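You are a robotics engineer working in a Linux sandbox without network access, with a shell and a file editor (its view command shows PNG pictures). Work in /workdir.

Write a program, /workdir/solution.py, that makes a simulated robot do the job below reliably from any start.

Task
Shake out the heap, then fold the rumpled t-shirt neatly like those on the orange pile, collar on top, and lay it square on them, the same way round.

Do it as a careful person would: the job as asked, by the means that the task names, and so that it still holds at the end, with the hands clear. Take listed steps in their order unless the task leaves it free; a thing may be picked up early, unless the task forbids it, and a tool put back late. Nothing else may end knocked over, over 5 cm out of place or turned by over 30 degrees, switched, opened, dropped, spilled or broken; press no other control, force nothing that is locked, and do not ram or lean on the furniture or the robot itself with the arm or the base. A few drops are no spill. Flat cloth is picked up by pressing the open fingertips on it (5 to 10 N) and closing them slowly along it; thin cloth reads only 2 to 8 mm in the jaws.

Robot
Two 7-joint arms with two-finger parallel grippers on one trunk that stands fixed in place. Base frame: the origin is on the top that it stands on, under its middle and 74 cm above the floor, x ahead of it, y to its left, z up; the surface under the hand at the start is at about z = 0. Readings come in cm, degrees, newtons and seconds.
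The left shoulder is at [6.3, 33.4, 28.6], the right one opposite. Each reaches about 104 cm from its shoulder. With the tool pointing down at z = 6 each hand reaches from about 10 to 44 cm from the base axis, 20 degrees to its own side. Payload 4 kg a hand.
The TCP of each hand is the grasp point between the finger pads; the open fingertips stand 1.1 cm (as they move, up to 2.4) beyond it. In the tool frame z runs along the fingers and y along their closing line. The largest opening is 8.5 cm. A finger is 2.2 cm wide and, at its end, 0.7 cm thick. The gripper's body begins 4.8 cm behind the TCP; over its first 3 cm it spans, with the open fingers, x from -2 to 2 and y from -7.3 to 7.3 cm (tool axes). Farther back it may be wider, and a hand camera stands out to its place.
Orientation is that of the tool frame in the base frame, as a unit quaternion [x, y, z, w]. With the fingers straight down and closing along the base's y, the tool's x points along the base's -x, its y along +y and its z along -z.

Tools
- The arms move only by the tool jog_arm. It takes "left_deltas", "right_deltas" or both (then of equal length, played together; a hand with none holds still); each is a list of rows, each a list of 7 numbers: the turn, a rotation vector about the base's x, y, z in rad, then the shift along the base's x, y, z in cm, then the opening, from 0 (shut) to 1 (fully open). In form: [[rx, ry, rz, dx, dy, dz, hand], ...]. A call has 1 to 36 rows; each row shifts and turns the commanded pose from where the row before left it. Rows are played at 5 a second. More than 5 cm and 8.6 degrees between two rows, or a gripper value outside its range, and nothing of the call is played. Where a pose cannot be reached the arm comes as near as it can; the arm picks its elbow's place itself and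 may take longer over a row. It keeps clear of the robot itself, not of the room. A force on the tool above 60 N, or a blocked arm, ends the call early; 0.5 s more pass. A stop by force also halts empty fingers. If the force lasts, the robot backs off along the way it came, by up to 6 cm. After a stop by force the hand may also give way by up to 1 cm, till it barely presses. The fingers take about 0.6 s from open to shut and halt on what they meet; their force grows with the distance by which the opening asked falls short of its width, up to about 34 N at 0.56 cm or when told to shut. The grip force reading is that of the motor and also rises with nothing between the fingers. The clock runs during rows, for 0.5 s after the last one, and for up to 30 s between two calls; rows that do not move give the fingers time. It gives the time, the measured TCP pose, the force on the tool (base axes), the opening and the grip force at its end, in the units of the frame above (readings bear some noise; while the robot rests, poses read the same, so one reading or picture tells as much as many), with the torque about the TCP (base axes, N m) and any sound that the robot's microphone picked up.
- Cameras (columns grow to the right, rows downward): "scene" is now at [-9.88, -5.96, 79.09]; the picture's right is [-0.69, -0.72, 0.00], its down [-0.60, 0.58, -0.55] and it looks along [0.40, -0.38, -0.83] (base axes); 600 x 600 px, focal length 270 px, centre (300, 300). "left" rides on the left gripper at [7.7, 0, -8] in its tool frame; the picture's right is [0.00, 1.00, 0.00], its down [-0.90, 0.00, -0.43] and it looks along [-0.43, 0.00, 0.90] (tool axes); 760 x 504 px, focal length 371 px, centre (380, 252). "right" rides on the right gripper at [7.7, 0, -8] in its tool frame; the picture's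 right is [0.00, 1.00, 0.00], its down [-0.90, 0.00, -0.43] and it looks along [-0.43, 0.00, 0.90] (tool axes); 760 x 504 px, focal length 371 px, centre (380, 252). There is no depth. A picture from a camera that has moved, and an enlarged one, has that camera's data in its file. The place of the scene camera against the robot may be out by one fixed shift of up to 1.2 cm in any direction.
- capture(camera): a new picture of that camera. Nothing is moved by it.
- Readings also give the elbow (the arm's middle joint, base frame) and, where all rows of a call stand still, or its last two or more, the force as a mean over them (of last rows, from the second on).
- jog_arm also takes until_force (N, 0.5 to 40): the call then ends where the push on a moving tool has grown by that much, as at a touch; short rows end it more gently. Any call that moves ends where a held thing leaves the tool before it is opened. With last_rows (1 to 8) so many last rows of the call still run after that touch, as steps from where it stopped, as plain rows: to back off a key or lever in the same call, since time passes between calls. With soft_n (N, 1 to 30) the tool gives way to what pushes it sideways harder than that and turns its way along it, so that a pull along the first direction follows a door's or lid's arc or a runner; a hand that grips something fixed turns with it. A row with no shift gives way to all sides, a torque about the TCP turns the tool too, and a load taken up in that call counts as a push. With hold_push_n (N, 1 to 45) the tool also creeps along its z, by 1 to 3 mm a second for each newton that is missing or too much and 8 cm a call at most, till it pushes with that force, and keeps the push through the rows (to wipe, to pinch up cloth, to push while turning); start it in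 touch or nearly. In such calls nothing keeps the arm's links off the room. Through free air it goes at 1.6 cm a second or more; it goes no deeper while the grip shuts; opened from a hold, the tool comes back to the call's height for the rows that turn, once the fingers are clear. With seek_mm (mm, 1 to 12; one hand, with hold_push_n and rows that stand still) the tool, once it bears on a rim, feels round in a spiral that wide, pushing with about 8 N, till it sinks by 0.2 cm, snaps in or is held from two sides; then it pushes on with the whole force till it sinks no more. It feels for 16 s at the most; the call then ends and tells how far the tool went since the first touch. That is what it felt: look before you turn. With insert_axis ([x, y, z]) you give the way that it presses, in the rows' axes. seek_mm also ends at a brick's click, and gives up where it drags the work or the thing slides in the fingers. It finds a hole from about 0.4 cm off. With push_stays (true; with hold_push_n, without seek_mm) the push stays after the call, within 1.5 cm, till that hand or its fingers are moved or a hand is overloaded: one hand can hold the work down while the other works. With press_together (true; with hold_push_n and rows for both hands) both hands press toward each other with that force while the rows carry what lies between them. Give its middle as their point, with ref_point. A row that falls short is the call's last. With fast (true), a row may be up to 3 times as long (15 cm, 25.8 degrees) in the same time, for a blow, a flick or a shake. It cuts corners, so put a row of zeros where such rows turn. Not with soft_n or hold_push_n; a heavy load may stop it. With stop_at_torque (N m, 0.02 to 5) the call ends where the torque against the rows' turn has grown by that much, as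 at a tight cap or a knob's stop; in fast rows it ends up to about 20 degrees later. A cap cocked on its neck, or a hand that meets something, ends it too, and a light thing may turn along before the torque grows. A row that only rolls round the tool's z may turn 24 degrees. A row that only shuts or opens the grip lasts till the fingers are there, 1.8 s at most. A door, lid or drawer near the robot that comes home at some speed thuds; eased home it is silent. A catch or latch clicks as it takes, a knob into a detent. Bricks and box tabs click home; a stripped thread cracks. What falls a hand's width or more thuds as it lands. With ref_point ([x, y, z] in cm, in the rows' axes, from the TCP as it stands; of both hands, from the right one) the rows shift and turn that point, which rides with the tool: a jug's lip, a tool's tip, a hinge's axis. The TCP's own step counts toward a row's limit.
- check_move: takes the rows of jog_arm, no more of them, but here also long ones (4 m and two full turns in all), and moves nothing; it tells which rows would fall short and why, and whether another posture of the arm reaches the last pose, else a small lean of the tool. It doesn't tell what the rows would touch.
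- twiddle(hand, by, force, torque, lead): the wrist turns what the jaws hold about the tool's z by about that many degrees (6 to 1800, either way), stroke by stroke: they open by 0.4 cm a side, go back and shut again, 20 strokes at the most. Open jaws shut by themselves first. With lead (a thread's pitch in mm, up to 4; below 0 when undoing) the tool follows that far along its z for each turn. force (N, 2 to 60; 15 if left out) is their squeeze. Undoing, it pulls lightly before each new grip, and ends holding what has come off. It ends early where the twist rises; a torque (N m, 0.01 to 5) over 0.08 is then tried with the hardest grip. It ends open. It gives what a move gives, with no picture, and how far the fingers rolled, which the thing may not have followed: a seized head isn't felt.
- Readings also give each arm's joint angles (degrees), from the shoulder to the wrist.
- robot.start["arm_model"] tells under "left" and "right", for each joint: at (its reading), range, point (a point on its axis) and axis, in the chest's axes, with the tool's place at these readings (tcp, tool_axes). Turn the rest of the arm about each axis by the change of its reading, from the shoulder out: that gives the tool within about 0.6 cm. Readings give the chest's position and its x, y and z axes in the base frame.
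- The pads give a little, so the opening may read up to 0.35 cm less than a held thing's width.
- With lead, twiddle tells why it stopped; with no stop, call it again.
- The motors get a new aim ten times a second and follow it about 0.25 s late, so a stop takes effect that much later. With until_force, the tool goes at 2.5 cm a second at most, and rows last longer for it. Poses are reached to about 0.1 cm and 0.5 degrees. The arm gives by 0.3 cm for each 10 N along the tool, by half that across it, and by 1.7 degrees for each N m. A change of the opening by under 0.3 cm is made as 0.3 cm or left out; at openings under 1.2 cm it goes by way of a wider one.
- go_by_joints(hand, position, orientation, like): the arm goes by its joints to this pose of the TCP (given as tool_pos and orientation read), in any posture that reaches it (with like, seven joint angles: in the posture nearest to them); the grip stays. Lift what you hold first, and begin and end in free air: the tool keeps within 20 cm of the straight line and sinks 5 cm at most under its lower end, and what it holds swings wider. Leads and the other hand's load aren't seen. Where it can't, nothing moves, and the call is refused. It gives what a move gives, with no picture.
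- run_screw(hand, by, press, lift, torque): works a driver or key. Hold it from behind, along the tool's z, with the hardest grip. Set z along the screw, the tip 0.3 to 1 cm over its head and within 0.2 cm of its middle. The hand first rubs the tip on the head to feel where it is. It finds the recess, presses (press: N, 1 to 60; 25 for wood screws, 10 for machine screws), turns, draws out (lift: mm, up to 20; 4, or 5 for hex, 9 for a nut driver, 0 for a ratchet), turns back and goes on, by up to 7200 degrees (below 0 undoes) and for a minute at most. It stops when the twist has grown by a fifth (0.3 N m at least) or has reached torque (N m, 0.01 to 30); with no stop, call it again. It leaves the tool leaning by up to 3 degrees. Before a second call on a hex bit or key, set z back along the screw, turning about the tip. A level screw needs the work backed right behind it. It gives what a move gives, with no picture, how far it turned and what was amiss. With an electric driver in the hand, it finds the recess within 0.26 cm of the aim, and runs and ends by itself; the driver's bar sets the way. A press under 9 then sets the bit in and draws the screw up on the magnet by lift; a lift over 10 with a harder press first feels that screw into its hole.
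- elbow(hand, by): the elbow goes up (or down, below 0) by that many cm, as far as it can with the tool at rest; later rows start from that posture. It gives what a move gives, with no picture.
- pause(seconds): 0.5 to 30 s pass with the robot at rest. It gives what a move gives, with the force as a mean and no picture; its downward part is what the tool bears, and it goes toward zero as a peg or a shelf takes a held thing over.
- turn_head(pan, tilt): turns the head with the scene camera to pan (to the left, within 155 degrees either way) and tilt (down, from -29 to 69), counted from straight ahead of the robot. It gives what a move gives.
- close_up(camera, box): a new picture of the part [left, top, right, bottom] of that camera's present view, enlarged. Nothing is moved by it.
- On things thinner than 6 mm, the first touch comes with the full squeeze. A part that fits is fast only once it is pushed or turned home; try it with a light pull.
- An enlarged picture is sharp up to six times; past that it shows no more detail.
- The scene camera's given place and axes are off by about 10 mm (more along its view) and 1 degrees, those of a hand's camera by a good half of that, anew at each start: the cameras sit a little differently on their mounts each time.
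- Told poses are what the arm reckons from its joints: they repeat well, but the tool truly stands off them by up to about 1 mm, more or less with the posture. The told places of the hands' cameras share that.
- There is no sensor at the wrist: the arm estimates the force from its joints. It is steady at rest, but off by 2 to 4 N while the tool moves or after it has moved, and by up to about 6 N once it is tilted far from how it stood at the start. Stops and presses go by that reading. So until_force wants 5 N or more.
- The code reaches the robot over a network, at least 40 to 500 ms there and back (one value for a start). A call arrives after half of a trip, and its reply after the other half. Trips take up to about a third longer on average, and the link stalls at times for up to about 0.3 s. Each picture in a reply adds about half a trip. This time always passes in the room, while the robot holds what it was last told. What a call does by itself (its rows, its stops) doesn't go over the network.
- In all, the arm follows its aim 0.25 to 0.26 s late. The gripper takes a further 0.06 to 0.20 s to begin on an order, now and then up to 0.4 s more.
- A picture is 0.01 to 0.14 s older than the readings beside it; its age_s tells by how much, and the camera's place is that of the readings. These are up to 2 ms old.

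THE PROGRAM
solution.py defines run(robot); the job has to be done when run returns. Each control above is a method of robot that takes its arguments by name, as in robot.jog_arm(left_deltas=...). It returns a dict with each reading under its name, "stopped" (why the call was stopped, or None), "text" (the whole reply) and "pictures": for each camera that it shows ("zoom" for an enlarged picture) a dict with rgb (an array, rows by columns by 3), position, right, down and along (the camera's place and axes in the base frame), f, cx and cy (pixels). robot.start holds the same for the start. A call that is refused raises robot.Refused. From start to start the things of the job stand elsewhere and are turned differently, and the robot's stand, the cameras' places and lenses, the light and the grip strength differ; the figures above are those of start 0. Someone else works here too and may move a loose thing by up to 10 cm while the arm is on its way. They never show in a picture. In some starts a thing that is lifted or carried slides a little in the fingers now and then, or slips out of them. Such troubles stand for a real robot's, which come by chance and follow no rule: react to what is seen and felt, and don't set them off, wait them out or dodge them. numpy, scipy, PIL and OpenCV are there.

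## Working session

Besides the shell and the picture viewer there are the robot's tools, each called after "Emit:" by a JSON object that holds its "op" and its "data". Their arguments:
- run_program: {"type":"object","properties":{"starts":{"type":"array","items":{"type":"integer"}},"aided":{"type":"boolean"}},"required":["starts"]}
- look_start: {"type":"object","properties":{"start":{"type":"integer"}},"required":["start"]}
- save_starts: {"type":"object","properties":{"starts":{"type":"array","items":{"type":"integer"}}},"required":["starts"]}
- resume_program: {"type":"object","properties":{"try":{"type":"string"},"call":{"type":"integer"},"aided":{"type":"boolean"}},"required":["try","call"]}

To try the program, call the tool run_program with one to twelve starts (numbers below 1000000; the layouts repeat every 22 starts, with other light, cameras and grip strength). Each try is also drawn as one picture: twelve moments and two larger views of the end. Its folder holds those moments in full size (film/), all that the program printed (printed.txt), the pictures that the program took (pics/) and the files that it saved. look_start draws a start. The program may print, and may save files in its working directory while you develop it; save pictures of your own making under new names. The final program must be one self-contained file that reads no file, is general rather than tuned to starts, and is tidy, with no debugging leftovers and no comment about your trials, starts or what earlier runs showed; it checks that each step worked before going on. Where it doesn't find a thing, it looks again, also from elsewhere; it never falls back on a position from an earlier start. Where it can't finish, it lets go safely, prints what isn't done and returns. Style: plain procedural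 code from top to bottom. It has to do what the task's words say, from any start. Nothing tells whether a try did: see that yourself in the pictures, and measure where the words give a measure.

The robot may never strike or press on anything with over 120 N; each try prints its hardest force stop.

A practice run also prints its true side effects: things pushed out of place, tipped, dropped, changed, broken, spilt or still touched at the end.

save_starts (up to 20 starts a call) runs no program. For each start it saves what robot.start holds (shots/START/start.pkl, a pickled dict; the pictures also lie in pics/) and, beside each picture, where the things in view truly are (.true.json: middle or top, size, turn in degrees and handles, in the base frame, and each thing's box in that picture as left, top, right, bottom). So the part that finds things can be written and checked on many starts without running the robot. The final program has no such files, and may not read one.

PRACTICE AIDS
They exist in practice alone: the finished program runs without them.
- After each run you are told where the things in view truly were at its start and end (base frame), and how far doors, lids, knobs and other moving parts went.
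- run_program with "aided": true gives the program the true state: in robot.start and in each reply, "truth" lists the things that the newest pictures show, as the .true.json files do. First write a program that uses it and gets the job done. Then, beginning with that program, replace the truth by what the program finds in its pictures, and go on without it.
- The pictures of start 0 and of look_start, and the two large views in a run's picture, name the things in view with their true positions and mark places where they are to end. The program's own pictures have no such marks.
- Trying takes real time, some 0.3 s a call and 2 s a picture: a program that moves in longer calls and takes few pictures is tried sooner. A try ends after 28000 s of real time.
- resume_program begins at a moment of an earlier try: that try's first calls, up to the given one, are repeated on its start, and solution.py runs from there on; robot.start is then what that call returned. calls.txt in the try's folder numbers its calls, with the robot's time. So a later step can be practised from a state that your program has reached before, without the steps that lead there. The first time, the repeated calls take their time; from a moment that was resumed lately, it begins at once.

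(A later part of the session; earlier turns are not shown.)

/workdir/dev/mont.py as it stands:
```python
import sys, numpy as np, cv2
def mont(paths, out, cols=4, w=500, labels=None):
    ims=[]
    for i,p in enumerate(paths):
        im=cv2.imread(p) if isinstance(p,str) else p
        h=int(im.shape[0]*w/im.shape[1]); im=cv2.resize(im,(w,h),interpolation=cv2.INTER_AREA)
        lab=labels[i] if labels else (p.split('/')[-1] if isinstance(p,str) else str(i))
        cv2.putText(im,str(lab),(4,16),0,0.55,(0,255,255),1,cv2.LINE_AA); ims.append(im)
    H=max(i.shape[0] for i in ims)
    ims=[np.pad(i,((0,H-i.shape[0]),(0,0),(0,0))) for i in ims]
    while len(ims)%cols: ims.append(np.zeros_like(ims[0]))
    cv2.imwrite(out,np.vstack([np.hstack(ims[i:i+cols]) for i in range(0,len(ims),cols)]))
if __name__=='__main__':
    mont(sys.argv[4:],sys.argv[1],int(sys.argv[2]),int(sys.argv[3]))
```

Emit:
{"op": "run_program", "data": {"starts": [13,7,1,11,6,20,0,4], "aided": true}}

```text
start 13: the program ran to its end; ended at 113 s after 43 calls; force stops 0; side effects: none; picture: runs/009_start13/film.png
truly, at the start (base frame, cm): orange club t-shirt middle [65.5, 22.8, 3.5], its own corners (two of the hem, then the upper outer ends) [[62.1, 30.2, 0.2], [67.3, 24.3, 0.1], [57.4, 16.8, 0.1], [69.1, 31.5, 0.3]], the middle of its top edge [65.1, 12.2, 0.2], 17% lying open; folded orange t-shirt middle [42.2, 43.3, 3.1], turned -122.0 degrees; folded orange t-shirt middle [43.9, 43.5, 1.0], turned -125.0 degrees
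truly, at the end (base frame, cm): orange club t-shirt middle [22.2, 14.6, 0.8], its own corners (two of the hem, then the upper outer ends) [[25.3, 39.6, 1.2], [31.4, 37.0, 0.2], [39.9, -0.7, 0.9], [29.7, 3.0, 1.8]], the middle of its top edge [11.9, -5.8, 0.2], 57% lying open; folded orange t-shirt middle [42.2, 43.3, 3.1], turned -122.0 degrees; folded orange t-shirt middle [43.9, 43.5, 1.0], turned -125.0 degrees
frame)[0],80,0.5); blob=shirt_view(view); dbg(view,'diag',blob); save_state()
  File "solution.py", line 688, in look_down
    travel(goals)
    ~~~~~~^^^^^^^
  File "solution.py", line 431, in travel
    raise Failed("a hand was held up on its way")
<run_path>.Failed: a hand was held up on its way

start 7: the program ran to its end; ended at 99 s after 45 calls; force stops 0; side effects: none; picture: runs/009_start7/film.png
truly, at the start (base frame, cm): orange club t-shirt middle [62.7, 23.1, 3.5], its own corners (two of the hem, then the upper outer ends) [[57.7, 29.5, 0.2], [64.1, 25.0, 0.1], [56.3, 15.4, 0.1], [64.2, 32.5, 0.3]], the middle of its top edge [64.8, 12.7, 0.2], 18% lying open; folded orange t-shirt middle [38.9, 46.0, 3.1], turned -119.0 degrees; folded orange t-shirt middle [40.6, 46.3, 1.0], turned -121.0 degrees
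truly, at the end (base frame, cm): orange club t-shirt middle [40.0, 2.7, 0.7], its own corners (two of the hem, then the upper outer ends) [[67.0, 13.3, 0.4], [41.4, 26.2, 1.2], [16.3, 2.4, 1.0], [39.7, 10.8, 0.1]], the middle of its top edge [28.4, -13.9, 0.1], 57% lying open; folded orange t-shirt middle [38.9, 46.0, 3.1], turned -119.0 degrees; folded orange t-shirt middle [40.6, 46.3, 1.0], turned -121.0 degrees
solution.py:837: RuntimeWarning: Mean of empty slice.
  inward = normed(points[length(points - corner) < 5].mean(0) - corner)
  ret = um.true_divide(
Traceback (most recent call last):
  File "solution.py", line 959, in g
    try: f(robot)
         ~^^^^^^^
  File "solution.py", line 984, in run
    pinch({h:opts[k][1][h][0] for h in HANDS})
             ~~~~~~~~~~~~~^^^
TypeError: 'NoneType' object is not subscriptable

start 1: the program ran to its end; ended at 136 s after 56 calls; force stops 0; side effects: none; picture: runs/009_start1/film.png
truly, at the start (base frame, cm): orange club t-shirt middle [52.2, 8.1, 3.5], its own corners (two of the hem, then the upper outer ends) [[46.7, 14.0, 0.2], [53.4, 10.0, 0.1], [46.4, -0.1, 0.1], [53.0, 17.5, 0.3]], the middle of its top edge [55.1, -2.1, 0.2], 17% lying open; folded orange t-shirt middle [32.7, 38.8, 3.1], turned -131.0 degrees; folded orange t-shirt middle [34.1, 38.5, 1.0], turned -133.0 degrees
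truly, at the end (base frame, cm): orange club t-shirt middle [25.4, 12.1, 1.4], its own corners (two of the hem, then the upper outer ends) [[33.5, 23.0, 0.2], [40.6, 27.5, 2.6], [34.0, -2.7, 0.5], [20.5, 22.8, 0.7]], the middle of its top edge [24.3, -0.8, 0.2], 47% lying open; folded orange t-shirt middle [32.7, 38.8, 3.1], turned -131.0 degrees; folded orange t-shirt middle [34.1, 38.5, 1.0], turned -133.0 degrees

start 11: the program ran to its end; ended at 44 s after 21 calls; force stops 0; side effects: club tee is still touched; picture: runs/009_start11/film.png
truly, at the start (base frame, cm): orange club t-shirt middle [35.7, 58.4, 3.5], its own corners (two of the hem, then the upper outer ends) [[27.8, 60.0, 0.2], [35.6, 60.7, 0.1], [35.8, 48.4, 0.1], [30.9, 66.5, 0.3]], the middle of its top edge [44.0, 51.8, 0.2], 17% lying open
truly, at the end (base frame, cm): orange club t-shirt middle [28.4, 58.1, 2.9], its own corners (two of the hem, then the upper outer ends) [[29.0, 46.4, 1.3], [26.4, 56.6, 2.4], [39.5, 51.1, 0.2], [24.7, 44.1, 0.1]], the middle of its top edge [40.1, 58.4, 0.2], 20% lying open; folded orange t-shirt middle [-0.7, 62.1, 1.0], turned -96.0 degrees; folded orange t-shirt middle [-1.6, 62.1, 3.1], turned -93.0 degrees
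49, in pinch
    travel({h: changed(poses[h], 7 * UP, PINCH_OPENING) for h in poses})
    ~~~~~~^^^^^^^^^^^^^^^^^^^^^^^^^^^^^^^^^^^^^^^^^^^^^^^^^^^^^^^^^^^^^^
  File "solution.py", line 431, in travel
    raise Failed("a hand was held up on its way")
<run_path>.Failed: a hand was held up on its way

start 6: the program ran to its end; ended at 146 s after 58 calls; force stops 0; side effects: none; picture: runs/009_start6/film.png
truly, at the start (base frame, cm): orange club t-shirt middle [54.9, 16.0, 3.5], its own corners (two of the hem, then the upper outer ends) [[51.4, 23.2, 0.2], [56.7, 17.5, 0.1], [47.1, 9.8, 0.1], [58.4, 24.8, 0.3]], the middle of its top edge [54.8, 5.4, 0.2], 17% lying open; folded orange t-shirt middle [38.2, 43.5, 3.1], turned -159.0 degrees; folded orange t-shirt middle [39.2, 43.1, 1.0], turned -162.0 degrees
truly, at the end (base frame, cm): orange club t-shirt middle [31.7, -2.8, 0.6], its own corners (two of the hem, then the upper outer ends) [[60.2, -1.5, 2.6], [35.6, 7.6, 0.7], [5.2, -14.7, 0.9], [41.1, 16.6, 0.1]], the middle of its top edge [15.9, 6.2, 0.2], 57% lying open

start 20: the program ran to its end; ended at 95 s after 44 calls; force stops 0; side effects: none; picture: runs/009_start20/film.png
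truly, at the start (base frame, cm): orange club t-shirt middle [63.8, 25.9, 3.5], its own corners (two of the hem, then the upper outer ends) [[56.9, 30.2, 0.2], [64.5, 28.1, 0.1], [60.5, 16.5, 0.1], [62.0, 35.2, 0.3]], the middle of its top edge [69.4, 16.9, 0.2], 17% lying open; folded orange t-shirt middle [40.3, 44.4, 3.1], turned -127.0 degrees; folded orange t-shirt middle [41.9, 44.4, 1.0], turned -130.0 degrees
truly, at the end (base frame, cm): orange club t-shirt middle [34.1, 4.9, 0.6], its own corners (two of the hem, then the upper outer ends) [[16.4, 27.7, 1.1], [6.9, -4.8, 0.2], [37.1, -22.6, 1.0], [54.0, 26.6, 0.5]], the middle of its top edge [41.2, 2.8, 0.2], 78% lying open; folded orange t-shirt middle [40.3, 44.4, 3.1], turned -127.0 degrees; folded orange t-shirt middle [41.9, 44.4, 1.0], turned -130.0 degrees
line 749, in pinch
    travel({h: changed(poses[h], 7 * UP, PINCH_OPENING) for h in poses})
    ~~~~~~^^^^^^^^^^^^^^^^^^^^^^^^^^^^^^^^^^^^^^^^^^^^^^^^^^^^^^^^^^^^^^
  File "solution.py", line 429, in travel
    raise Failed("no clear way for the hands")
<run_path>.Failed: no clear way for the hands

start 0: the program ran to its end; ended at 104 s after 44 calls; force stops 0; side effects: none; picture: runs/009_start0/film.png
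truly, at the start (base frame, cm): orange club t-shirt middle [36.0, -47.5, 3.5], its own corners (two of the hem, then the upper outer ends) [[42.5, -42.9, 0.2], [37.7, -49.0, 0.1], [28.6, -40.8, 0.1], [45.2, -49.5, 0.3]], the middle of its top edge [25.5, -49.1, 0.2], 17% lying open; folded orange t-shirt middle [49.7, -25.7, 3.1], turned 142.0 degrees; folded orange t-shirt middle [49.5, -27.3, 1.0], turned 139.0 degrees
truly, at the end (base frame, cm): orange club t-shirt middle [32.4, 7.3, 0.5], its own corners (two of the hem, then the upper outer ends) [[3.7, 4.1, 0.2], [25.9, -21.6, 1.0], [59.1, -4.0, 0.2], [24.8, 33.3, -1.1]], the middle of its top edge [41.2, 14.1, 0.2], 82% lying open; folded orange t-shirt middle [49.7, -25.7, 3.1], turned 142.0 degrees; folded orange t-shirt middle [49.5, -27.3, 1.0], turned 139.0 degrees
solution.py:837: RuntimeWarning: Mean of empty slice.
  inward = normed(points[length(points - corner) < 5].mean(0) - corner)
  ret = um.true_divide(
Traceback (most recent call last):
  File "solution.py", line 959, in g
    try: f(robot)
         ~^^^^^^^
  File "solution.py", line 984, in run
    pinch({h:opts[k][1][h][0] for h in HANDS})
             ~~~~~~~~~~~~~^^^
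TypeError: 'NoneType' object is not subscriptable

start 4: the program ran to its end; ended at 90 s after 42 calls; force stops 0; side effects: club tee is still touched; picture: runs/009_start4/film.png
truly, at the start (base frame, cm): orange club t-shirt middle [31.5, 46.7, 3.5], its own corners (two of the hem, then the upper outer ends) [[23.7, 44.7, 0.2], [30.4, 48.7, 0.1], [36.0, 37.7, 0.1], [23.6, 51.8, 0.3]], the middle of its top edge [41.9, 44.4, 0.2], 17% lying open
truly, at the end (base frame, cm): orange club t-shirt middle [33.1, 12.9, 5.1], its own corners (two of the hem, then the upper outer ends) [[38.4, 12.3, 0.2], [37.9, 34.0, 0.7], [34.9, 33.2, 0.5], [31.6, -3.0, 21.0]], the middle of its top edge [33.4, 8.3, 0.2], 25% lying open; folded orange t-shirt middle [-0.2, 54.8, 3.1], turned -111.0 degrees; folded orange t-shirt middle [0.8, 55.0, 1.0], turned -113.0 degrees
^^^^^^^^^^^^^^^^^^^^^^^^^^^^^^^^^^^^^^^^^^^^^^^^^^^^^^
  File "solution.py", line 763, in carry
    check_holds(points)
    ~~~~~~~~~~~^^^^^^^^
  File "solution.py", line 744, in check_holds
    raise Failed("the shirt slipped from the fingers")
<run_path>.Failed: the shirt slipped from the fingers
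```

```bash
cd /workdir; grep -v '^      own' runs/009_start6/log.txt | sed -n '11,200p' | cut -c1-200; python3 dev/mont.py view/a.png 7 220 $(for i in 6 1 7; do ls runs/009_start$i/dbg_*.png | grep -v pile | head -7; done) ; ls runs/009_start{6,1,7}/dbg*
```

```text
room [315.1  45.2  79.9]
[11 jog_arm8 t=18.1 wall=7/29] L[34.7 40.  36.8] y48 l7,7 w8.51 F[ 0.  -1.4  0.5]  
[12 capture {'camera': 'left'}]
pile [ 38.3  43.6 288.4] [22.4 20.6] 4.800000000000001 heap [55.  16.3]
[13 jog_arm10 t=22.9 wall=4/37] L[55.  16.2 18.2] y-30 l0,0 w4.56 F[-0.3 -0.5  0.9]  
[14 jog_arm3 t=30.1 wall=135/171] L[55.  16.4  8.8] y-30 l0,0 w0.51 F[1.  0.2 1.6]  
trail frame [ 54.  10. 170.]
[15 jog_arm3 t=31.5 wall=21/192] R[ 19.  -10.4  32. ] y-10 l0,0 w8.51 F[ 3.4  0.5 -0.8]  
[16 jog_arm10 t=34.2 wall=28/220] L[53.6  9.9 44.6] y-30 l10,0 w0.47 F[ 1.3  0.  -0.9]  
[17 jog_arm4 t=36.2 wall=14/234] L[53.5  9.9 44.6] y-30 l10,0 w0.47 F[ 1.  -0.3  0.8]  
[18 jog_arm12 t=39.5 wall=30/264] L[20.5 15.5 10.4] y-30 l0,10 w0.47 F[ 1.  -0.9  0.7]  
[19 jog_arm8 t=42.0 wall=24/288] R[43.  11.1 29.2] y-4 l10,0 w8.51 F[ 3.1  0.9 -0.4]  
[20 capture {'camera': 'right'}]
tip [44.3 11.3] [42.5 11.5] 174.9203921399867
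[21 jog_arm12 t=45.4 wall=35/326] R[42.5 11.4  9.4] y85 l0,0 w3.51 F[3.8 0.6 2.5]  
[22 jog_arm2 t=46.6 wall=15/341] R[42.5 11.4  3. ] y85 l0,0 w3.51 F[4.5 0.  1.6]  
[23 jog_arm9 t=54.5 wall=96/437] R[42.5 11.6  2.8] y85 l0,-0 w0.51 F[0.8 1.3 7.7]  
[24 jog_arm4 t=56.2 wall=23/460] L[20.6 14.5 17.4] y-30 l-0,10 w3.48 F[-0.2 -0.9  0.7]  
trail frame [ 44.  12. 230.]
[25 jog_arm9 t=58.8 wall=31/492] L[22.7 52.9 32. ] y-20 l0,0 w8.51 F[ 0.1 -1.5  0.9]  
      ELBOW left off by 18 [37.5, -25.3, 60.3, 111.3, 21.9, 82.5, 37.4]
[26 jog_arm14 t=62.4 wall=47/539] R[43.5 10.4 62. ] y85 l16,39 w0.32 F[ 3.4  1.9 -1.8]  
[27 jog_arm4 t=64.6 wall=20/559] R[43.4 10.3 61.9] y85 l16,39 w0.32 F[ 1.7  0.1 -2. ]  
[28 jog_arm12 t=67.8 wall=29/588] R[ 22.2 -14.8  28.6] y85 l0,20 w0.32 F[ 1.8  0.6 -1.8]  
[29 jog_arm9 t=70.4 wall=22/610] L[38.4 13.3 29.2] y-43 l7,-7 w8.51 F[ 0.2 -0.8  1.1]  
[30 capture {'camera': 'left'}]
tip [38.1  6. ] [37.1  4.5] -123.55764300173111
[31 jog_arm5 t=72.5 wall=15/627] L[37.1  4.6  9.3] y-34 l0,0 w3.48 F[ 0.3 -1.3  2.2]  
[32 jog_arm2 t=73.5 wall=10/637] L[37.1  4.4  3.1] y-34 l0,0 w3.48 F[-1.   1.1  6.7]  
[33 jog_arm9 t=77.2 wall=43/680] L[37.2  4.4  3.2] y-34 l0,-0 w0.32 F[ 0.3 -1.1  7.3]  
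## state saved at call 33
[34 turn_head0 t=78.5 wall=13/693] L[37.2  4.4  3.2] y-34 l0,-0 w0.32 F[ 0.4 -1.1  7.3] R[ 22.2 -14.8  28.6] y85 l0,20 w0.32 F[ 1.5  0.7 -1.7]  
[35 capture {'camera': 'scene'}]
lay frame 2.791039947363096 [43.5  2.4 70. ] 1
[36 jog_arm14 t=82.6 wall=49/746] L[20.1 34.8 39.1] y-14 l0,0 w0.32 F[ 0.  -2.8  0.1] R[ 5.8 -8.3 39.4] y74 l-21,21 w0.32 F[ 2.9  2.3 -0.9]  
      ELBOW left off by 22 [58.6, -32.5, 26.2, 109.0, 13.7, 100.7, -19.1]
[37 jog_arm2 t=84.5 wall=20/766] L[20.6 36.4 39.2] y-14 l-0,-0 w0.32 F[-1.5 -5.3  0.3] R[ 5.3 -9.7 39.4] y74 l-28,11 w0.32 F[ 5.5  6.  -0.3] stopped in row 2 (left hand): the force on the tool changed
      ELBOW left off by 26 [59.8, -33.6, 29.7, 108.3, 15.4, 101.5, -16.6]
stretch True 3.6086151650192875 48.150190380361174
[38 jog_arm1 t=85.4 wall=11/777] L[20.5 35.6 39.4] y-15 l-1,-1 w0.32 F[-0.9 -2.6  0.9] R[ 5.4 -9.1 39.2] y74 l-23,18 w0.32 F[ 3.8  5.  -0.9]  
      ELBOW left off by 24 [59.0, -33.1, 27.7, 108.2, 14.7, 101.3, -18.0]
[39 jog_arm8 t=88.3 wall=28/804] L[20.5 35.6 39.4] y-14 l-0,-0 w0.32 F[-1.1 -3.   0.8] R[ 5.4 -9.2 39.3] y74 l-24,18 w0.32 F[2.9 3.3 0.3]  
      ELBOW left off by 16 [38.7, -28.1, 22.2, 108.1, 10.0, 98.1, -3.1]
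[40 close_up {'camera': 'scene', 'box': [38, 186, 398, 545]}]
[41 jog_arm14 t=92.3 wall=44/851] L[51.5 24.2  3.3] y-14 l0,0 w0.32 F[-1.1 -3.   2.1] R[ 35.1 -18.7   3.4] y74 l10,-17 w0.29 F[4.5 3.2 0.6]  
[42 jog_arm4 t=94.3 wall=21/872] L[51.5 24.3 10.4] y-15 l-0,0 w3.51 F[ 0.2 -0.9  0.6] R[ 34.1 -17.2  10. ] y74 l10,-17 w3.48 F[ 4.6  1.4 -1.1]  
[43 jog_arm7 t=97.1 wall=3/876] L[45.6 47.3 31.9] y-50 l0,0 w8.51 F[-0.3  0.1  0.9] R[29.5  2.4 33.3] y90 l0,10 w8.51 F[3.3 1.4 1.2]  
[44 capture {'camera': 'right'}]
## state saved at call 44
held [3, 0]
pair (0, 2) 0 [np.float64(4.974354586310362), np.float64(24.146419984591162)]
[45 jog_arm11 t=101.1 wall=5/882] L[49.6 22.7  9.4] y38 l0,0 w3.51 F[ 0.9 -1.   1.3] R[12.  -6.8  9.5] y23 l-18,-8 w3.51 F[ 3.2  1.2 -0.4]  
      ELBOW left off by 11 [39.5, 38.3, 39.9, 104.7, -31.8, 48.6, -21.5]
[46 jog_arm2 t=102.3 wall=5/888] L[49.6 22.6  2.9] y38 l0,0 w3.51 F[0.7 0.5 2.4] R[11.9 -6.9  3. ] y23 l-18,-8 w3.51 F[4.8 2.  0.6]  
      ELBOW left off by 11 [35.3, 44.9, 33.8, 106.6, -37.8, 40.5, -17.2]
[47 jog_arm9 t=110.2 wall=82/970] L[49.7 22.5  2.8] y38 l-0,-0 w0.55 F[ 0.3 -1.9  8.4] R[11.8 -6.8  2.9] y23 l-18,-8 w0.51 F[3.9 3.2 6.9]  
      ELBOW left off by 11 [35.3, 45.0, 33.5, 106.6, -37.8, 39.9, -17.2]
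lay frame 9.138317870528997 [31.8 -9.7 10. ] 1
[48 jog_arm18 t=115.7 wall=58/1028] L[37.5 36.1 50.2] y10 l10,0 w0.36 F[ 1.  -0.2  1.1] R[11.8 29.7 49.7] y-5 l-39,39 w0.32 F[ 1.9  3.2 -1.5]  
[49 jog_arm4 t=119.2 wall=28/1056] L[41.9 37.  50.2] y10 l20,0 w0.36 F[-0.2 -0.3  1.4] R[ 6.9 28.2 48.6] y-5 l-50,69 w0.32 F[ 1.   2.4 -1.8]  
stretch False 0.08552516975493396 37.966394395846116
[50 jog_arm3 t=121.9 wall=19/1075] L[46.1 37.9 50. ] y10 l42,0 w0.36 F[-0.5  0.7  1.9] R[ 2.  27.3 48.6] y-5 l-50,69 w0.32 F[ 0.3  1.3 -0.8]  
      ELBOW left off by 13 [41.2, -22.0, 31.7, 99.5, 19.1, 57.7, -21.3]
stretch False -0.3862233539046992 47.977675878971894
[51 jog_arm3 t=124.9 wall=19/1094] L[50.2 38.  49.6] y10 l51,21 w0.36 F[-4.5 -1.   1.7] R[-2.  26.6 48.6] y-5 l-50,69 w0.32 F[ 2.4  3.  -0.8] stopped in row 3 (left hand): the force on the tool change
stretch True 3.306703474962437 56.36655442813476
[52 jog_arm1 t=125.8 wall=6/1100] L[49.4 37.8 50.1] y10 l50,20 w0.36 F[-2.1 -0.4  1.6] R[-1.6 26.9 48.8] y-6 l-50,69 w0.32 F[ 0.6  3.  -1.8]  
[53 jog_arm8 t=129.1 wall=25/1125] L[49.4 37.8 50.1] y11 l49,19 w0.36 F[-2.7 -1.   1.1] R[-1.6 26.9 48.9] y-5 l-51,68 w0.32 F[ 2.1  3.6 -1.6]  
[54 close_up {'camera': 'scene', 'box': [0, 108, 391, 500]}]
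LOW CLEARANCE -4.8836539838795
[55 jog_arm34 t=137.9 wall=108/1236] L[56.5 -3.1  2.7] y-20 l57,-41 w0.36 F[-11.4  12.1   9.3] R[  5.9 -14.    3.1] y-35 l-28,-11 w0.25 F[7.8 3.7 2.5]  
      ELBOW left off by 29 [175.1, -86.7, 132.7, 124.1, 8.1, -78.1, 38.9]
[56 jog_arm4 t=141.2 wall=27/1263] L[52.3 -0.1  6.5] y-20 l56,-41 w3.55 F[0.6 1.2 1.3] R[  8.4 -13.1   9.5] y-35 l-28,-11 w3.51 F[ 4.   1.2 -0.1]  
      ELBOW left off by 32 [171.9, -86.1, 128.9, 135.8, 6.1, -86.5, 43.8]
[57 jog_arm15 t=146.1 wall=5/1268] L[23.4  9.  33.2] y3 l10,0 w8.51 F[ 1.3 -0.8  1.3] R[ 25.9 -16.2  31.9] y40 l0,0 w8.51 F[ 2.7 -0.4 -1.7]  
      ELBOW left off by 14 [143.4, -19.2, 60.0, 109.4, -152.9, -80.2, 87.6]
[58 capture {'camera': 'left'}]
## state saved at call 58
runs/009_start1/dbg_012_pile.png
runs/009_start1/dbg_020_tip.png
runs/009_start1/dbg_030_tip.png
runs/009_start1/dbg_040_hang.png
runs/009_start1/dbg_044_diag.png
runs/009_start1/dbg_052_hang.png
runs/009_start1/dbg_056_flat.png
runs/009_start6/dbg_012_pile.png
runs/009_start6/dbg_020_tip.png
runs/009_start6/dbg_030_tip.png
runs/009_start6/dbg_040_hang.png
runs/009_start6/dbg_044_diag.png
runs/009_start6/dbg_054_hang.png
runs/009_start6/dbg_058_flat.png
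runs/009_start7/dbg_012_pile.png
runs/009_start7/dbg_020_tip.png
runs/009_start7/dbg_030_tip.png
runs/009_start7/dbg_041_hang.png
runs/009_start7/dbg_045_diag.png
```

View /workdir/view/a.png

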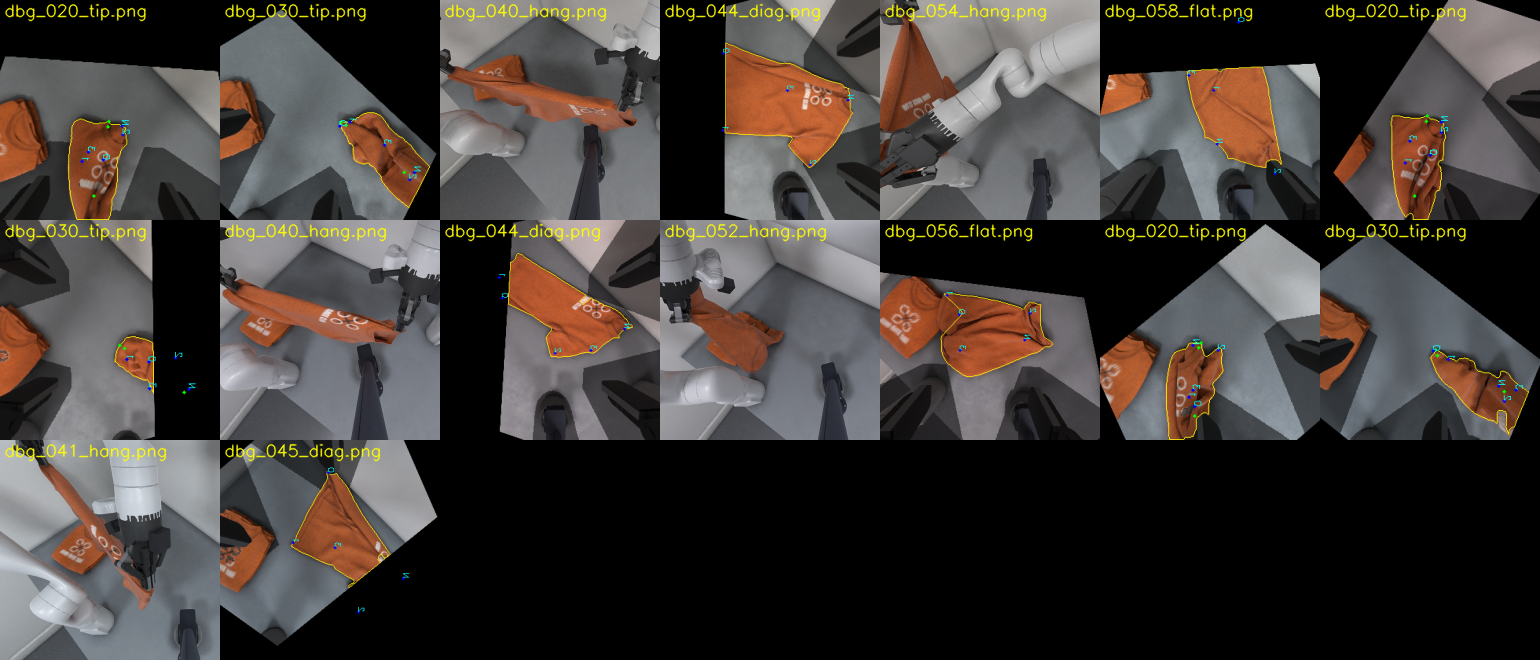

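```bash
cd /workdir; for i in 20 0 13 4 11; do echo == $i; grep -B1 -E "reach|LOW|stopped|^stretch|^lay|^held" runs/009_start$i/log.txt | grep -v '^--' | grep -v '  own' | cut -c1-330 | tail -9; done; python3 dev/mont.py view/a.png 5 300 $(for i in 20 0 13; do ls runs/009_start$i/dbg_*.png | grep -v pile; ls runs/009_start$i/film/*.png | tail -1; done)
```

```text
== 20
[35 capture {'camera': 'scene'}]
lay frame 3.4007226230719283 [43.5  2.4 70. ] 1
[37 jog_arm2 t=83.1 wall=35/882] L[21.6 38.9 39.1] y-7 l-0,0 w0.33 F[-0.8 -3.9 -0.2] R[  4.6 -12.   39.2] y71 l-28,11 w0.28 F[ 1.5  4.5 -0.9] stopped in row 2 (left hand): the force on the tool changed by as much as was asked; the commanded pose now lies on the row's line, as far along as the tool got 
stretch True 3.775925322785209 53.4770829089845
## state saved at call 44
held [2, 3]
== 0
[35 capture {'camera': 'scene'}]
lay frame 10.075857034612518 [ 40.6  12.6 130. ] 1
[37 jog_arm2 t=91.7 wall=27/897] L[-0.7 11.7 39.6] y64 l-17,-10 w0.28 F[ 0.8 -4.1  0.9] R[ 32.5 -28.7  38.9] y25 l-10,-1 w0.32 F[-4.   4.3 -0.6] stopped in row 2 (right hand): the force on the tool changed by as much as was asked; the commanded pose now lies on the row's line, as far along as the tool got 
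stretch True 2.9150121344460986 52.00624521243409
## state saved at call 44
held [2, 3]
== 13
[35 capture {'camera': 'scene'}]
lay frame 3.646288178046526 [13.8 16.9 80. ] -1
[37 jog_arm2 t=99.9 wall=20/932] L[50.2 33.4 39.1] y-6 l-0,-1 w0.45 F[-1.4 -9.1  1.5] R[ 41.8 -10.9  39.7] y110 l20,0 w0.28 F[ 2.8  6.7 -1.2] stopped in row 1 (right hand): the force on the tool changed by as much as was asked; the commanded pose now lies on the row's line, as far along as the tool got 
stretch True -0.2536788239835204 44.8726663936478
[39 jog_arm8 t=103.5 wall=21/964] L[50.  32.6 28.7] y-5 l-0,-0 w0.45 F[-0.4 -3.1 -0.5] R[41.8 -9.7 29.6] y110 l12,1 w0.28 F[ 1.9  4.6 -1.8] stopped in row 3 (right hand): the arm was blocked (upper arm on something outside); the commanded pose is now the measured one ['the right upper arm leant on something, up to 66 N', 'hardes
[40 close_up {'camera': 'scene', 'box': [125, 160, 348, 383]}]
[41 jog_arm15 t=108.6 wall=42/1011] L[19.7 38.7  5.7] y-5 l-21,-21 w0.39 F[-0.7 -4.   2.1] R[12.8 -4.   6.2] y111 l-30,0 w0.28 F[ 1.8  2.  -0.4] stopped in row 15 (right hand): the arm was blocked (upper arm on something outside); the commanded pose is now the measured one ['the right upper arm leant on something, up to 65 N', '
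[42 jog_arm4 t=110.7 wall=16/1027] L[20.  38.9  6.3] y-5 l-21,-21 w3.53 F[-1.2 -0.6  0.6] R[12.4 -4.2  6.8] y112 l-20,1 w3.47 F[ 1.5 -0.5 -1.6] stopped in row 4 (right hand): the arm was blocked (upper arm on something outside); the commanded pose is now the measured one ['the right upper arm leant on something, up to 38 N', 'ha
[43 jog_arm8 t=113.0 wall=3/1030] L[19.8 41.5 10.4] y-10 l0,0 w5.35 F[-0.5 -1.3 -0.1] R[14.4 -2.1 10.8] y94 l0,10 w5.43 F[ 1.4  0.7 -1.8] stopped in row 3 (right hand): the arm was blocked; the commanded pose is now the measured one ['the right upper arm leant on something, up to 35 N', 'hardest press of base, trunk or arm so fa
== 4
[36 capture {'camera': 'scene'}]
lay frame 3.574308497019643 [11.5 22.  90. ] -1
[38 jog_arm2 t=82.6 wall=21/934] L[43.4 46.4 39.1] y-42 l30,-0 w0.14 F[-0.1 -5.8 -1. ] R[43.2 -3.4 39.4] y35 l30,30 w0.41 F[-0.7  5.6  0.7] stopped in row 2 (right hand): the force on the tool changed by as much as was asked; the commanded pose now lies on the row's line, as far along as the tool got 
stretch True 2.5960080238072787 48.62840357990748
[41 close_up {'camera': 'scene', 'box': [34, 75, 348, 388]}]
[42 jog_arm15 t=89.9 wall=36/1026] L[31.6 46.4 24.6] y-43 l11,-28 w0.0 F[-0.1 -0.3  0.9] R[31.7 -1.9 24.4] y35 l-20,0 w0.41 F[-0.5  0.8  0.2] stopped in row 7 (left hand): the held thing left the tool; the commanded pose is now the measured one 
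== 11
tip [27.7 43.1] [27.1 44.8] 109.66959932734778
[21 jog_arm6 t=44.1 wall=19/317] R[29.  40.5 14.2] y50 l13,15 w4.32 F[ 0.9 -0.2  0.6]  ['right hand out of reach, approached as far as the arm can: row 5 (row 5: the arm would meet the other arm; short by 2.2 cm and 1.0 degrees)']
```

View /workdir/view/a.png

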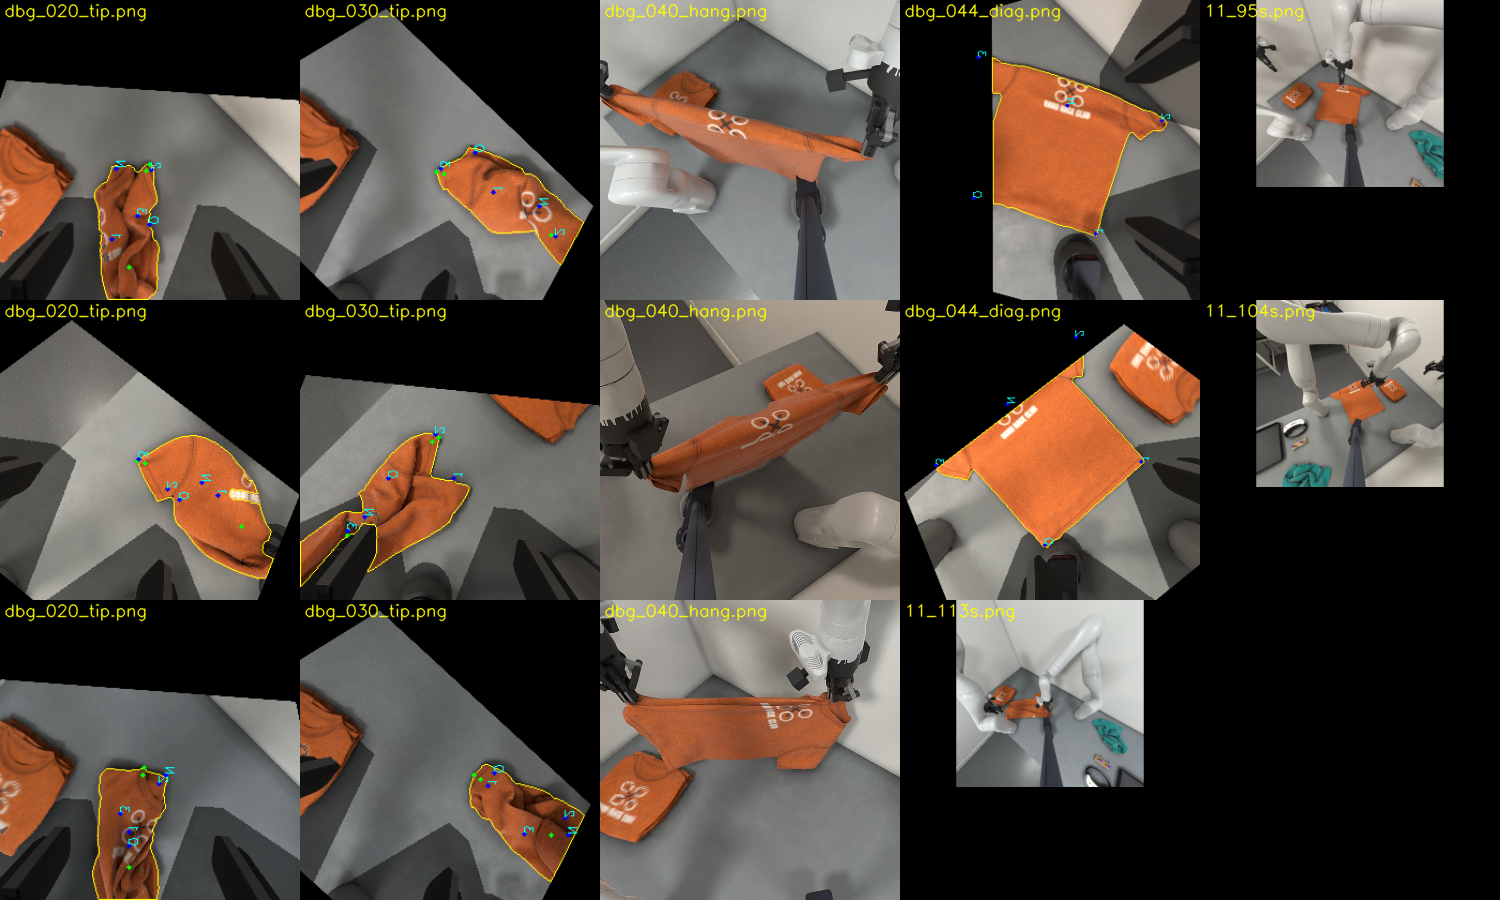

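```bash
cd /workdir; grep -v '  own' runs/009_start13/log.txt | sed -n '11,70p' | cut -c1-150 | grep -v capture; grep -o "hardest.*" runs/009_start13/log.txt | tail -1;  for i in 20 0 4 1 7 11; do echo $i; grep ELBOW runs/009_start$i/log.txt | cut -c7-; done; ls runs/009_start13 runs/009_start13/pics; head -c 600 runs/009_start13/calls.txt
```

```text
room [314.9  45.   79.3]
[11 jog_arm6 t=22.5 wall=7/42] L[38.8 39.7 36.8] y46 l7,7 w8.51 F[-0.6  0.6  2.5]  
pile [ 42.1  43.1 326.3] [22.9 20.7] 4.000000000000001 heap [65.4 22.7]
[13 jog_arm8 t=28.6 wall=6/53] L[65.  22.7 18.3] y0 l10,0 w4.51 F[-1.   0.4  3.1]  
[14 jog_arm3 t=32.9 wall=63/117] L[64.9 22.8  8.9] y0 l10,0 w0.45 F[ 1.1 -0.5  2.6]  
trail frame [ 56.  12. 170.]
[15 jog_arm4 t=34.8 wall=36/153] R[ 19.  -10.4  31.9] y-10 l0,0 w8.51 F[ 1.8  2.5 -0.1]  
[16 jog_arm12 t=38.3 wall=55/208] L[55.6 11.9 44.5] y0 l10,-0 w0.45 F[0.1 0.1 0.5]  
[17 jog_arm4 t=40.7 wall=22/230] L[55.6 12.  44.6] y0 l10,-0 w0.45 F[1.3 0.7 0.5]  
[18 jog_arm12 t=44.2 wall=32/262] L[22.5 17.5 10.4] y0 l0,10 w0.45 F[ 1.8 -1.9  3. ]  
[19 jog_arm9 t=47.0 wall=27/289] R[44.9 13.1 29.3] y-4 l10,0 w8.51 F[ 3.1  0.9 -1. ]  
tip [45.8 14.3] [44.1 14.6] 171.56186736898977
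[21 jog_arm11 t=51.0 wall=38/335] R[44.  14.   9.5] y82 l1,10 w3.47 F[ 0.8 -1.3 -0.5]  
      ELBOW right off by 10 [31.5, 50.2, -31.7, 78.5, 25.3, 49.4, 15.0]
[22 jog_arm2 t=52.3 wall=19/354] R[44.  14.2  3.1] y82 l1,10 w3.53 F[ 1.  -1.  -1.3]  
      ELBOW right off by 10 [32.7, 55.5, -29.0, 80.3, 27.2, 42.3, 13.8]
[23 jog_arm9 t=60.9 wall=125/479] R[43.9 14.5  3.1] y82 l1,10 w0.73 F[-2.3 -0.4  8.3]  
      ELBOW right off by 10 [32.7, 55.6, -29.1, 80.5, 27.1, 41.7, 13.8]
[24 jog_arm4 t=63.0 wall=32/511] L[22.5 16.5 17.4] y0 l0,10 w3.56 F[-0.2  0.7 -1.4]  
trail frame [ 44.  12. 230.]
[25 jog_arm9 t=66.0 wall=48/560] L[22.7 52.8 32. ] y-20 l0,0 w8.51 F[-1.4 -1.4  1.7]  
      ELBOW left off by 26 [48.9, -34.4, 59.1, 111.5, 29.1, 88.2, 23.9]
[26 jog_arm14 t=70.0 wall=49/609] R[43.5 10.2 62. ] y82 l16,39 w0.28 F[ 2.6 -1.1 -5.4]  
[27 jog_arm4 t=72.5 wall=20/629] R[43.5 10.2 62. ] y81 l16,38 w0.28 F[ 2.8 -0.4 -3.9]  
[28 jog_arm12 t=75.9 wall=32/661] R[ 22.1 -14.9  28.6] y81 l0,20 w0.28 F[ 1.6 -1.8 -1.7]  
[29 jog_arm9 t=78.9 wall=25/686] L[38.3 13.3 29.3] y-43 l7,-7 w8.51 F[0.3 1.1 0.4]  
tip [36.1  4. ] [35.1  2.5] -123.51101879784297
[31 jog_arm5 t=81.7 wall=18/709] L[35.1  2.4  9.3] y-34 l0,0 w3.53 F[-1.5 -0.2  3.1]  
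[32 jog_arm2 t=83.1 wall=11/721] L[35.1  2.6  2.9] y-34 l0,0 w3.53 F[-0.9  0.3  3.9]  
[33 jog_arm9 t=91.5 wall=106/826] L[35.1  2.4  2.9] y-34 l0,-0 w0.84 F[ 0.  -2.4  7.5]  
## state saved at call 33
[34 turn_head0 t=93.2 wall=20/846] L[35.1  2.4  2.9] y-33 l-0,-0 w0.84 F[ 0.  -2.5  7.8] R[ 22.1 -14.9  28.6] y81 l0,20 w0.28 F[ 1.6 -0.2 -2.2]  
lay frame 3.646288178046526 [13.8 16.9 80. ] -1
[36 jog_arm14 t=98.2 wall=59/913] L[50.1 33.1 39.1] y-5 l0,0 w0.45 F[-3.2 -9.4  0.8] R[ 42.  -10.6  39.6] y109 l10,0 w0.28 F[ 2.3  6.7 -0.7]  
[37 jog_arm2 t=99.9 wall=20/932] L[50.2 33.4 39.1] y-6 l-0,-1 w0.45 F[-1.4 -9.1  1.5] R[ 41.8 -10.9  39.7] y110 l20,0 w0.28 F[ 2.8  6.7 -1.2] stopped 
      ELBOW left off by 10 [33.6, 23.1, 57.2, 70.7, -20.2, 96.6, 24.6]
      ELBOW right off by 11 [-13.1, 14.0, -63.2, 83.1, 20.7, 81.1, 60.8]
stretch True -0.2536788239835204 44.8726663936478
[38 jog_arm1 t=101.1 wall=11/943] L[50.1 32.7 39.5] y-5 l-0,-1 w0.45 F[-1.  -5.8  0.7] R[ 41.9 -10.4  39.4] y111 l12,2 w0.28 F[ 3.6  6.3 -1.7]  
[39 jog_arm8 t=103.5 wall=21/964] L[50.  32.6 28.7] y-5 l-0,-0 w0.45 F[-0.4 -3.1 -0.5] R[41.8 -9.7 29.6] y110 l12,1 w0.28 F[ 1.9  4.6 -1.8] stopped in
      ELBOW left off by 14 [41.5, 29.2, 66.1, 87.7, -27.2, 81.4, 31.6]
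[40 close_up {'camera': 'scene', 'box': [125, 160, 348, 383]}]
[41 jog_arm15 t=108.6 wall=42/1011] L[19.7 38.7  5.7] y-5 l-21,-21 w0.39 F[-0.7 -4.   2.1] R[12.8 -4.   6.2] y111 l-30,0 w0.28 F[ 1.8  2.  -0.4] stopp
      ELBOW left off by 17 [0.3, 42.3, 48.2, 135.9, -36.2, 53.3, 85.3]
      ELBOW right off by 15 [23.5, 43.1, -50.0, 126.0, 23.9, 33.0, 24.0]
[42 jog_arm4 t=110.7 wall=16/1027] L[20.  38.9  6.3] y-5 l-21,-21 w3.53 F[-1.2 -0.6  0.6] R[12.4 -4.2  6.8] y112 l-20,1 w3.47 F[ 1.5 -0.5 -1.6] stoppe
      ELBOW left off by 18 [0.4, 41.2, 48.2, 135.0, -34.5, 54.4, 83.5]
      ELBOW right off by 19 [23.4, 42.8, -51.0, 125.8, 23.3, 34.5, 24.6]
[43 jog_arm8 t=113.0 wall=3/1030] L[19.8 41.5 10.4] y-10 l0,0 w5.35 F[-0.5 -1.3 -0.1] R[14.4 -2.1 10.8] y94 l0,10 w5.43 F[ 1.4  0.7 -1.8] stopped in r
      ELBOW left off by 26 [3.0, 31.9, 55.8, 134.6, -26.5, 56.5, 80.8]
      ELBOW right off by 18 [22.0, 36.7, -52.9, 120.8, 17.1, 41.2, 27.6]
Traceback (most recent call last):
  File "solution.py", line 959, in g
    try: f(robot)
         ~^^^^^^^
  File "solution.py", line 976, in run
hardest press of base, trunk or arm so far: 64 N']
20
ELBOW left off by 11 [153.5, -33.5, 125.3, 65.0, 22.7, 84.8, 78.6]
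ELBOW left off by 10 [163.4, -41.0, 139.9, 81.4, 32.7, 59.1, -29.6]
ELBOW left off by 12 [163.5, -48.0, 141.8, 89.1, 41.5, 46.3, -37.0]
ELBOW left off by 12 [175.3, -36.4, 108.6, 49.7, 44.9, 104.7, -44.0]
ELBOW left off by 12 [175.1, -36.8, 107.3, 49.6, 45.8, 105.1, -44.3]
ELBOW left off by 23 [175.4, -40.3, 102.6, 137.3, 51.9, 58.2, -110.9]
ELBOW left off by 22 [165.8, -34.2, 87.9, 130.1, 38.9, 68.6, -101.3]
ELBOW left off by 46 [81.2, -62.7, 41.7, 111.0, 41.6, 117.3, -17.2]
ELBOW left off by 18 [137.9, -26.8, 83.7, 107.3, 30.2, 67.9, -19.0]
ELBOW left off by 16 [175.7, -38.6, 125.8, 118.8, 44.8, 46.0, -61.0]
ELBOW left off by 22 [175.3, -51.9, 122.6, 121.3, 65.2, 46.9, -78.4]
ELBOW left off by 22 [175.7, -52.2, 123.1, 121.5, 66.1, 46.4, -79.2]
ELBOW left off by 38 [95.8, -44.8, 27.9, 109.1, 20.6, 111.0, -60.7]
ELBOW left off by 40 [89.2, -46.7, 31.6, 107.5, 24.2, 112.6, -49.6]
ELBOW left off by 38 [87.9, -45.0, 31.3, 107.2, 23.1, 111.7, -48.9]
ELBOW left off by 38 [87.7, -44.9, 31.2, 107.1, 23.1, 111.7, -48.7]
ELBOW left off by 28 [146.9, -67.8, 108.2, 102.9, 70.6, 68.7, -55.5]
ELBOW left off by 28 [145.1, -61.4, 102.3, 100.5, 63.2, 74.3, -51.6]
ELBOW left off by 31 [113.1, -54.3, 71.6, 87.7, 53.5, 106.1, 17.6]
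0
ELBOW left off by 13 [44.7, -26.5, -19.1, 110.5, -25.6, 83.7, -126.7]
ELBOW left off by 11 [46.5, -25.3, -17.9, 109.9, -26.7, 90.0, -128.1]
ELBOW left off by 10 [46.3, -24.4, -17.9, 109.8, -26.5, 89.5, -127.6]
4
ELBOW left off by 38 [15.3, -55.2, 52.1, 96.1, 35.1, 115.8, 66.0]
ELBOW left off by 12 [101.0, -24.1, 118.3, 117.4, 21.5, 62.7, -24.0]
ELBOW left off by 14 [111.3, -35.0, 130.3, 124.6, 34.1, 47.4, -34.7]
ELBOW left off by 18 [97.8, 22.9, 128.7, 89.3, -22.9, 96.0, -2.6]
ELBOW left off by 15 [105.1, 19.4, 129.7, 89.3, -18.8, 93.7, -7.9]
ELBOW left off by 53 [94.6, 63.5, 156.1, 125.3, -32.3, 109.6, 59.6]
ELBOW left off by 42 [89.0, 77.1, 104.3, 119.0, -64.3, 103.1, 48.6]
ELBOW left off by 41 [89.0, 81.1, 94.8, 121.4, -72.3, 96.2, 47.9]
ELBOW left off by 41 [89.2, 80.9, 94.7, 121.5, -72.4, 95.9, 47.7]
ELBOW left off by 16 [77.0, 21.3, 133.3, 107.8, -42.1, 72.9, 106.0]
ELBOW left off by 14 [75.1, 18.5, 131.3, 106.8, -40.8, 71.5, 107.1]
ELBOW left off by 15 [75.7, 19.8, 132.6, 106.6, -41.3, 72.9, 106.8]
ELBOW left off by 20 [65.6, 25.0, 130.1, 106.7, -46.9, 79.0, 112.8]
ELBOW left off by 32 [25.1, 13.5, 87.6, 119.9, -32.1, 73.2, 119.1]
ELBOW right off by 21 [35.1, 10.1, -19.0, 109.8, 7.0, 49.1, -22.4]
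1
ELBOW left off by 12 [58.8, -22.3, 28.8, 105.6, 10.5, 94.4, -3.2]
ELBOW left off by 15 [58.6, -22.3, 31.6, 105.2, 10.9, 94.5, 0.1]
ELBOW left off by 12 [58.5, -21.5, 29.7, 104.4, 10.4, 94.7, -1.7]
ELBOW left off by 12 [59.4, -21.6, 30.2, 104.4, 10.6, 94.9, -2.2]
ELBOW left off by 10 [41.1, 49.4, 31.7, 92.3, -32.4, 47.7, 31.8]
ELBOW right off by 17 [101.3, 46.7, 47.8, 120.7, -25.6, 38.2, -89.1]
ELBOW right off by 16 [107.7, 39.9, 54.9, 116.1, -18.6, 50.3, -94.1]
7
ELBOW left off by 11 [151.7, -40.4, 122.1, 54.9, 24.1, 96.3, 81.0]
ELBOW left off by 11 [164.8, -41.3, 136.8, 82.9, 35.3, 59.3, -34.8]
ELBOW left off by 13 [165.3, -48.5, 139.1, 89.5, 44.4, 48.2, -42.6]
ELBOW left off by 11 [168.8, -32.3, 113.3, 54.0, 37.8, 100.9, -39.0]
ELBOW left off by 13 [166.7, -25.9, 121.0, 138.7, 33.0, 43.2, -72.6]
ELBOW left off by 46 [70.9, -62.8, 41.5, 111.1, 41.6, 117.4, -16.9]
ELBOW left off by 16 [126.5, -23.1, 81.7, 109.4, 25.2, 66.1, -14.1]
ELBOW left off by 21 [171.3, -42.5, 115.5, 122.4, 51.7, 49.7, -17.6]
ELBOW left off by 23 [175.2, -52.4, 119.7, 125.6, 69.3, 47.3, -31.8]
ELBOW left off by 23 [175.3, -52.5, 119.9, 125.8, 69.8, 47.0, -32.5]
ELBOW left off by 28 [119.6, -46.8, 68.7, 80.0, 47.6, 112.2, 54.7]
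ELBOW left off by 22 [121.0, -42.9, 82.4, 71.8, 45.5, 108.4, 68.0]
ELBOW left off by 20 [124.5, -40.6, 88.2, 69.7, 46.8, 108.1, 70.9]
ELBOW left off by 20 [123.2, -38.6, 88.9, 71.7, 45.2, 106.6, 70.9]
ELBOW left off by 20 [123.1, -39.0, 88.3, 72.0, 45.5, 106.8, 70.4]
ELBOW left off by 27 [145.8, -74.5, 110.6, 91.6, 78.9, 40.0, 37.3]
ELBOW left off by 28 [140.4, -69.0, 104.7, 94.8, 73.1, 44.3, 40.1]
ELBOW left off by 27 [149.0, -47.8, 78.8, 86.0, 38.4, 97.8, 76.2]
11
ELBOW left off by 11 [13.4, -20.1, 31.3, 111.3, 7.9, 76.3, 3.0]
ELBOW left off by 30 [-17.3, -38.2, 42.8, 109.6, 30.1, 91.3, -17.0]
ELBOW left off by 11 [-2.1, 24.7, 52.4, 109.5, -23.2, 56.8, 35.0]
ELBOW left off by 12 [-9.9, 34.8, 43.5, 116.1, -35.5, 43.0, 45.6]
ELBOW left off by 13 [-23.9, 33.9, 49.5, 115.6, -35.5, 46.7, 34.2]
runs/009_start13:
calls.txt
dbg_012_pile.png
dbg_020_tip.png
dbg_030_tip.png
dbg_040_hang.png
film
film.png
log.txt
pics
printed.txt
solution.py
state_33.pkl
view_012_pile.pkl
view_020_tip.pkl
view_030_tip.pkl

runs/009_start13/pics:
000_left.json
000_left.png
000_right.json
000_right.png
000_scene.json
000_scene.png
002_left.json
002_left.png
003_right.json
003_right.png
006_scene.json
006_scene.png
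008_left.json
008_left.png
009_right.json
009_right.png
012_scene.json
012_scene.png
015_left.json
015_left.png
027_right.json
027_right.png
042_left.json
042_left.png
048_scene.json
048_scene.png
054_zoom.json
054_zoom.png
1 3.5 s jog_arm
2 4.0 s capture
3 4.7 s capture
4 6.6 s turn_head
5 7.1 s capture
6 10.6 s jog_arm
7 11.0 s capture
8 11.8 s capture
9 13.8 s turn_head
10 14.2 s capture
11 22.5 s jog_arm
12 23.0 s capture
13 28.6 s jog_arm
14 32.9 s jog_arm
15 34.8 s jog_arm
16 38.3 s jog_arm
17 40.7 s jog_arm
18 44.2 s jog_arm
19 47.0 s jog_arm
20 47.5 s capture
21 51.0 s jog_arm
22 52.3 s jog_arm
23 60.9 s jog_arm
24 63.0 s jog_arm
25 66.0 s jog_arm
26 70.0 s jog_arm
27 72.5 s jog_arm
28 75.9 s jog_arm
29 78.9 s jog_arm
30 79.4 s capture
31 81.7 s jog_arm
32 83.1 s jog_arm
33 91.5 s jog_arm
34 93.2 s turn_h
```

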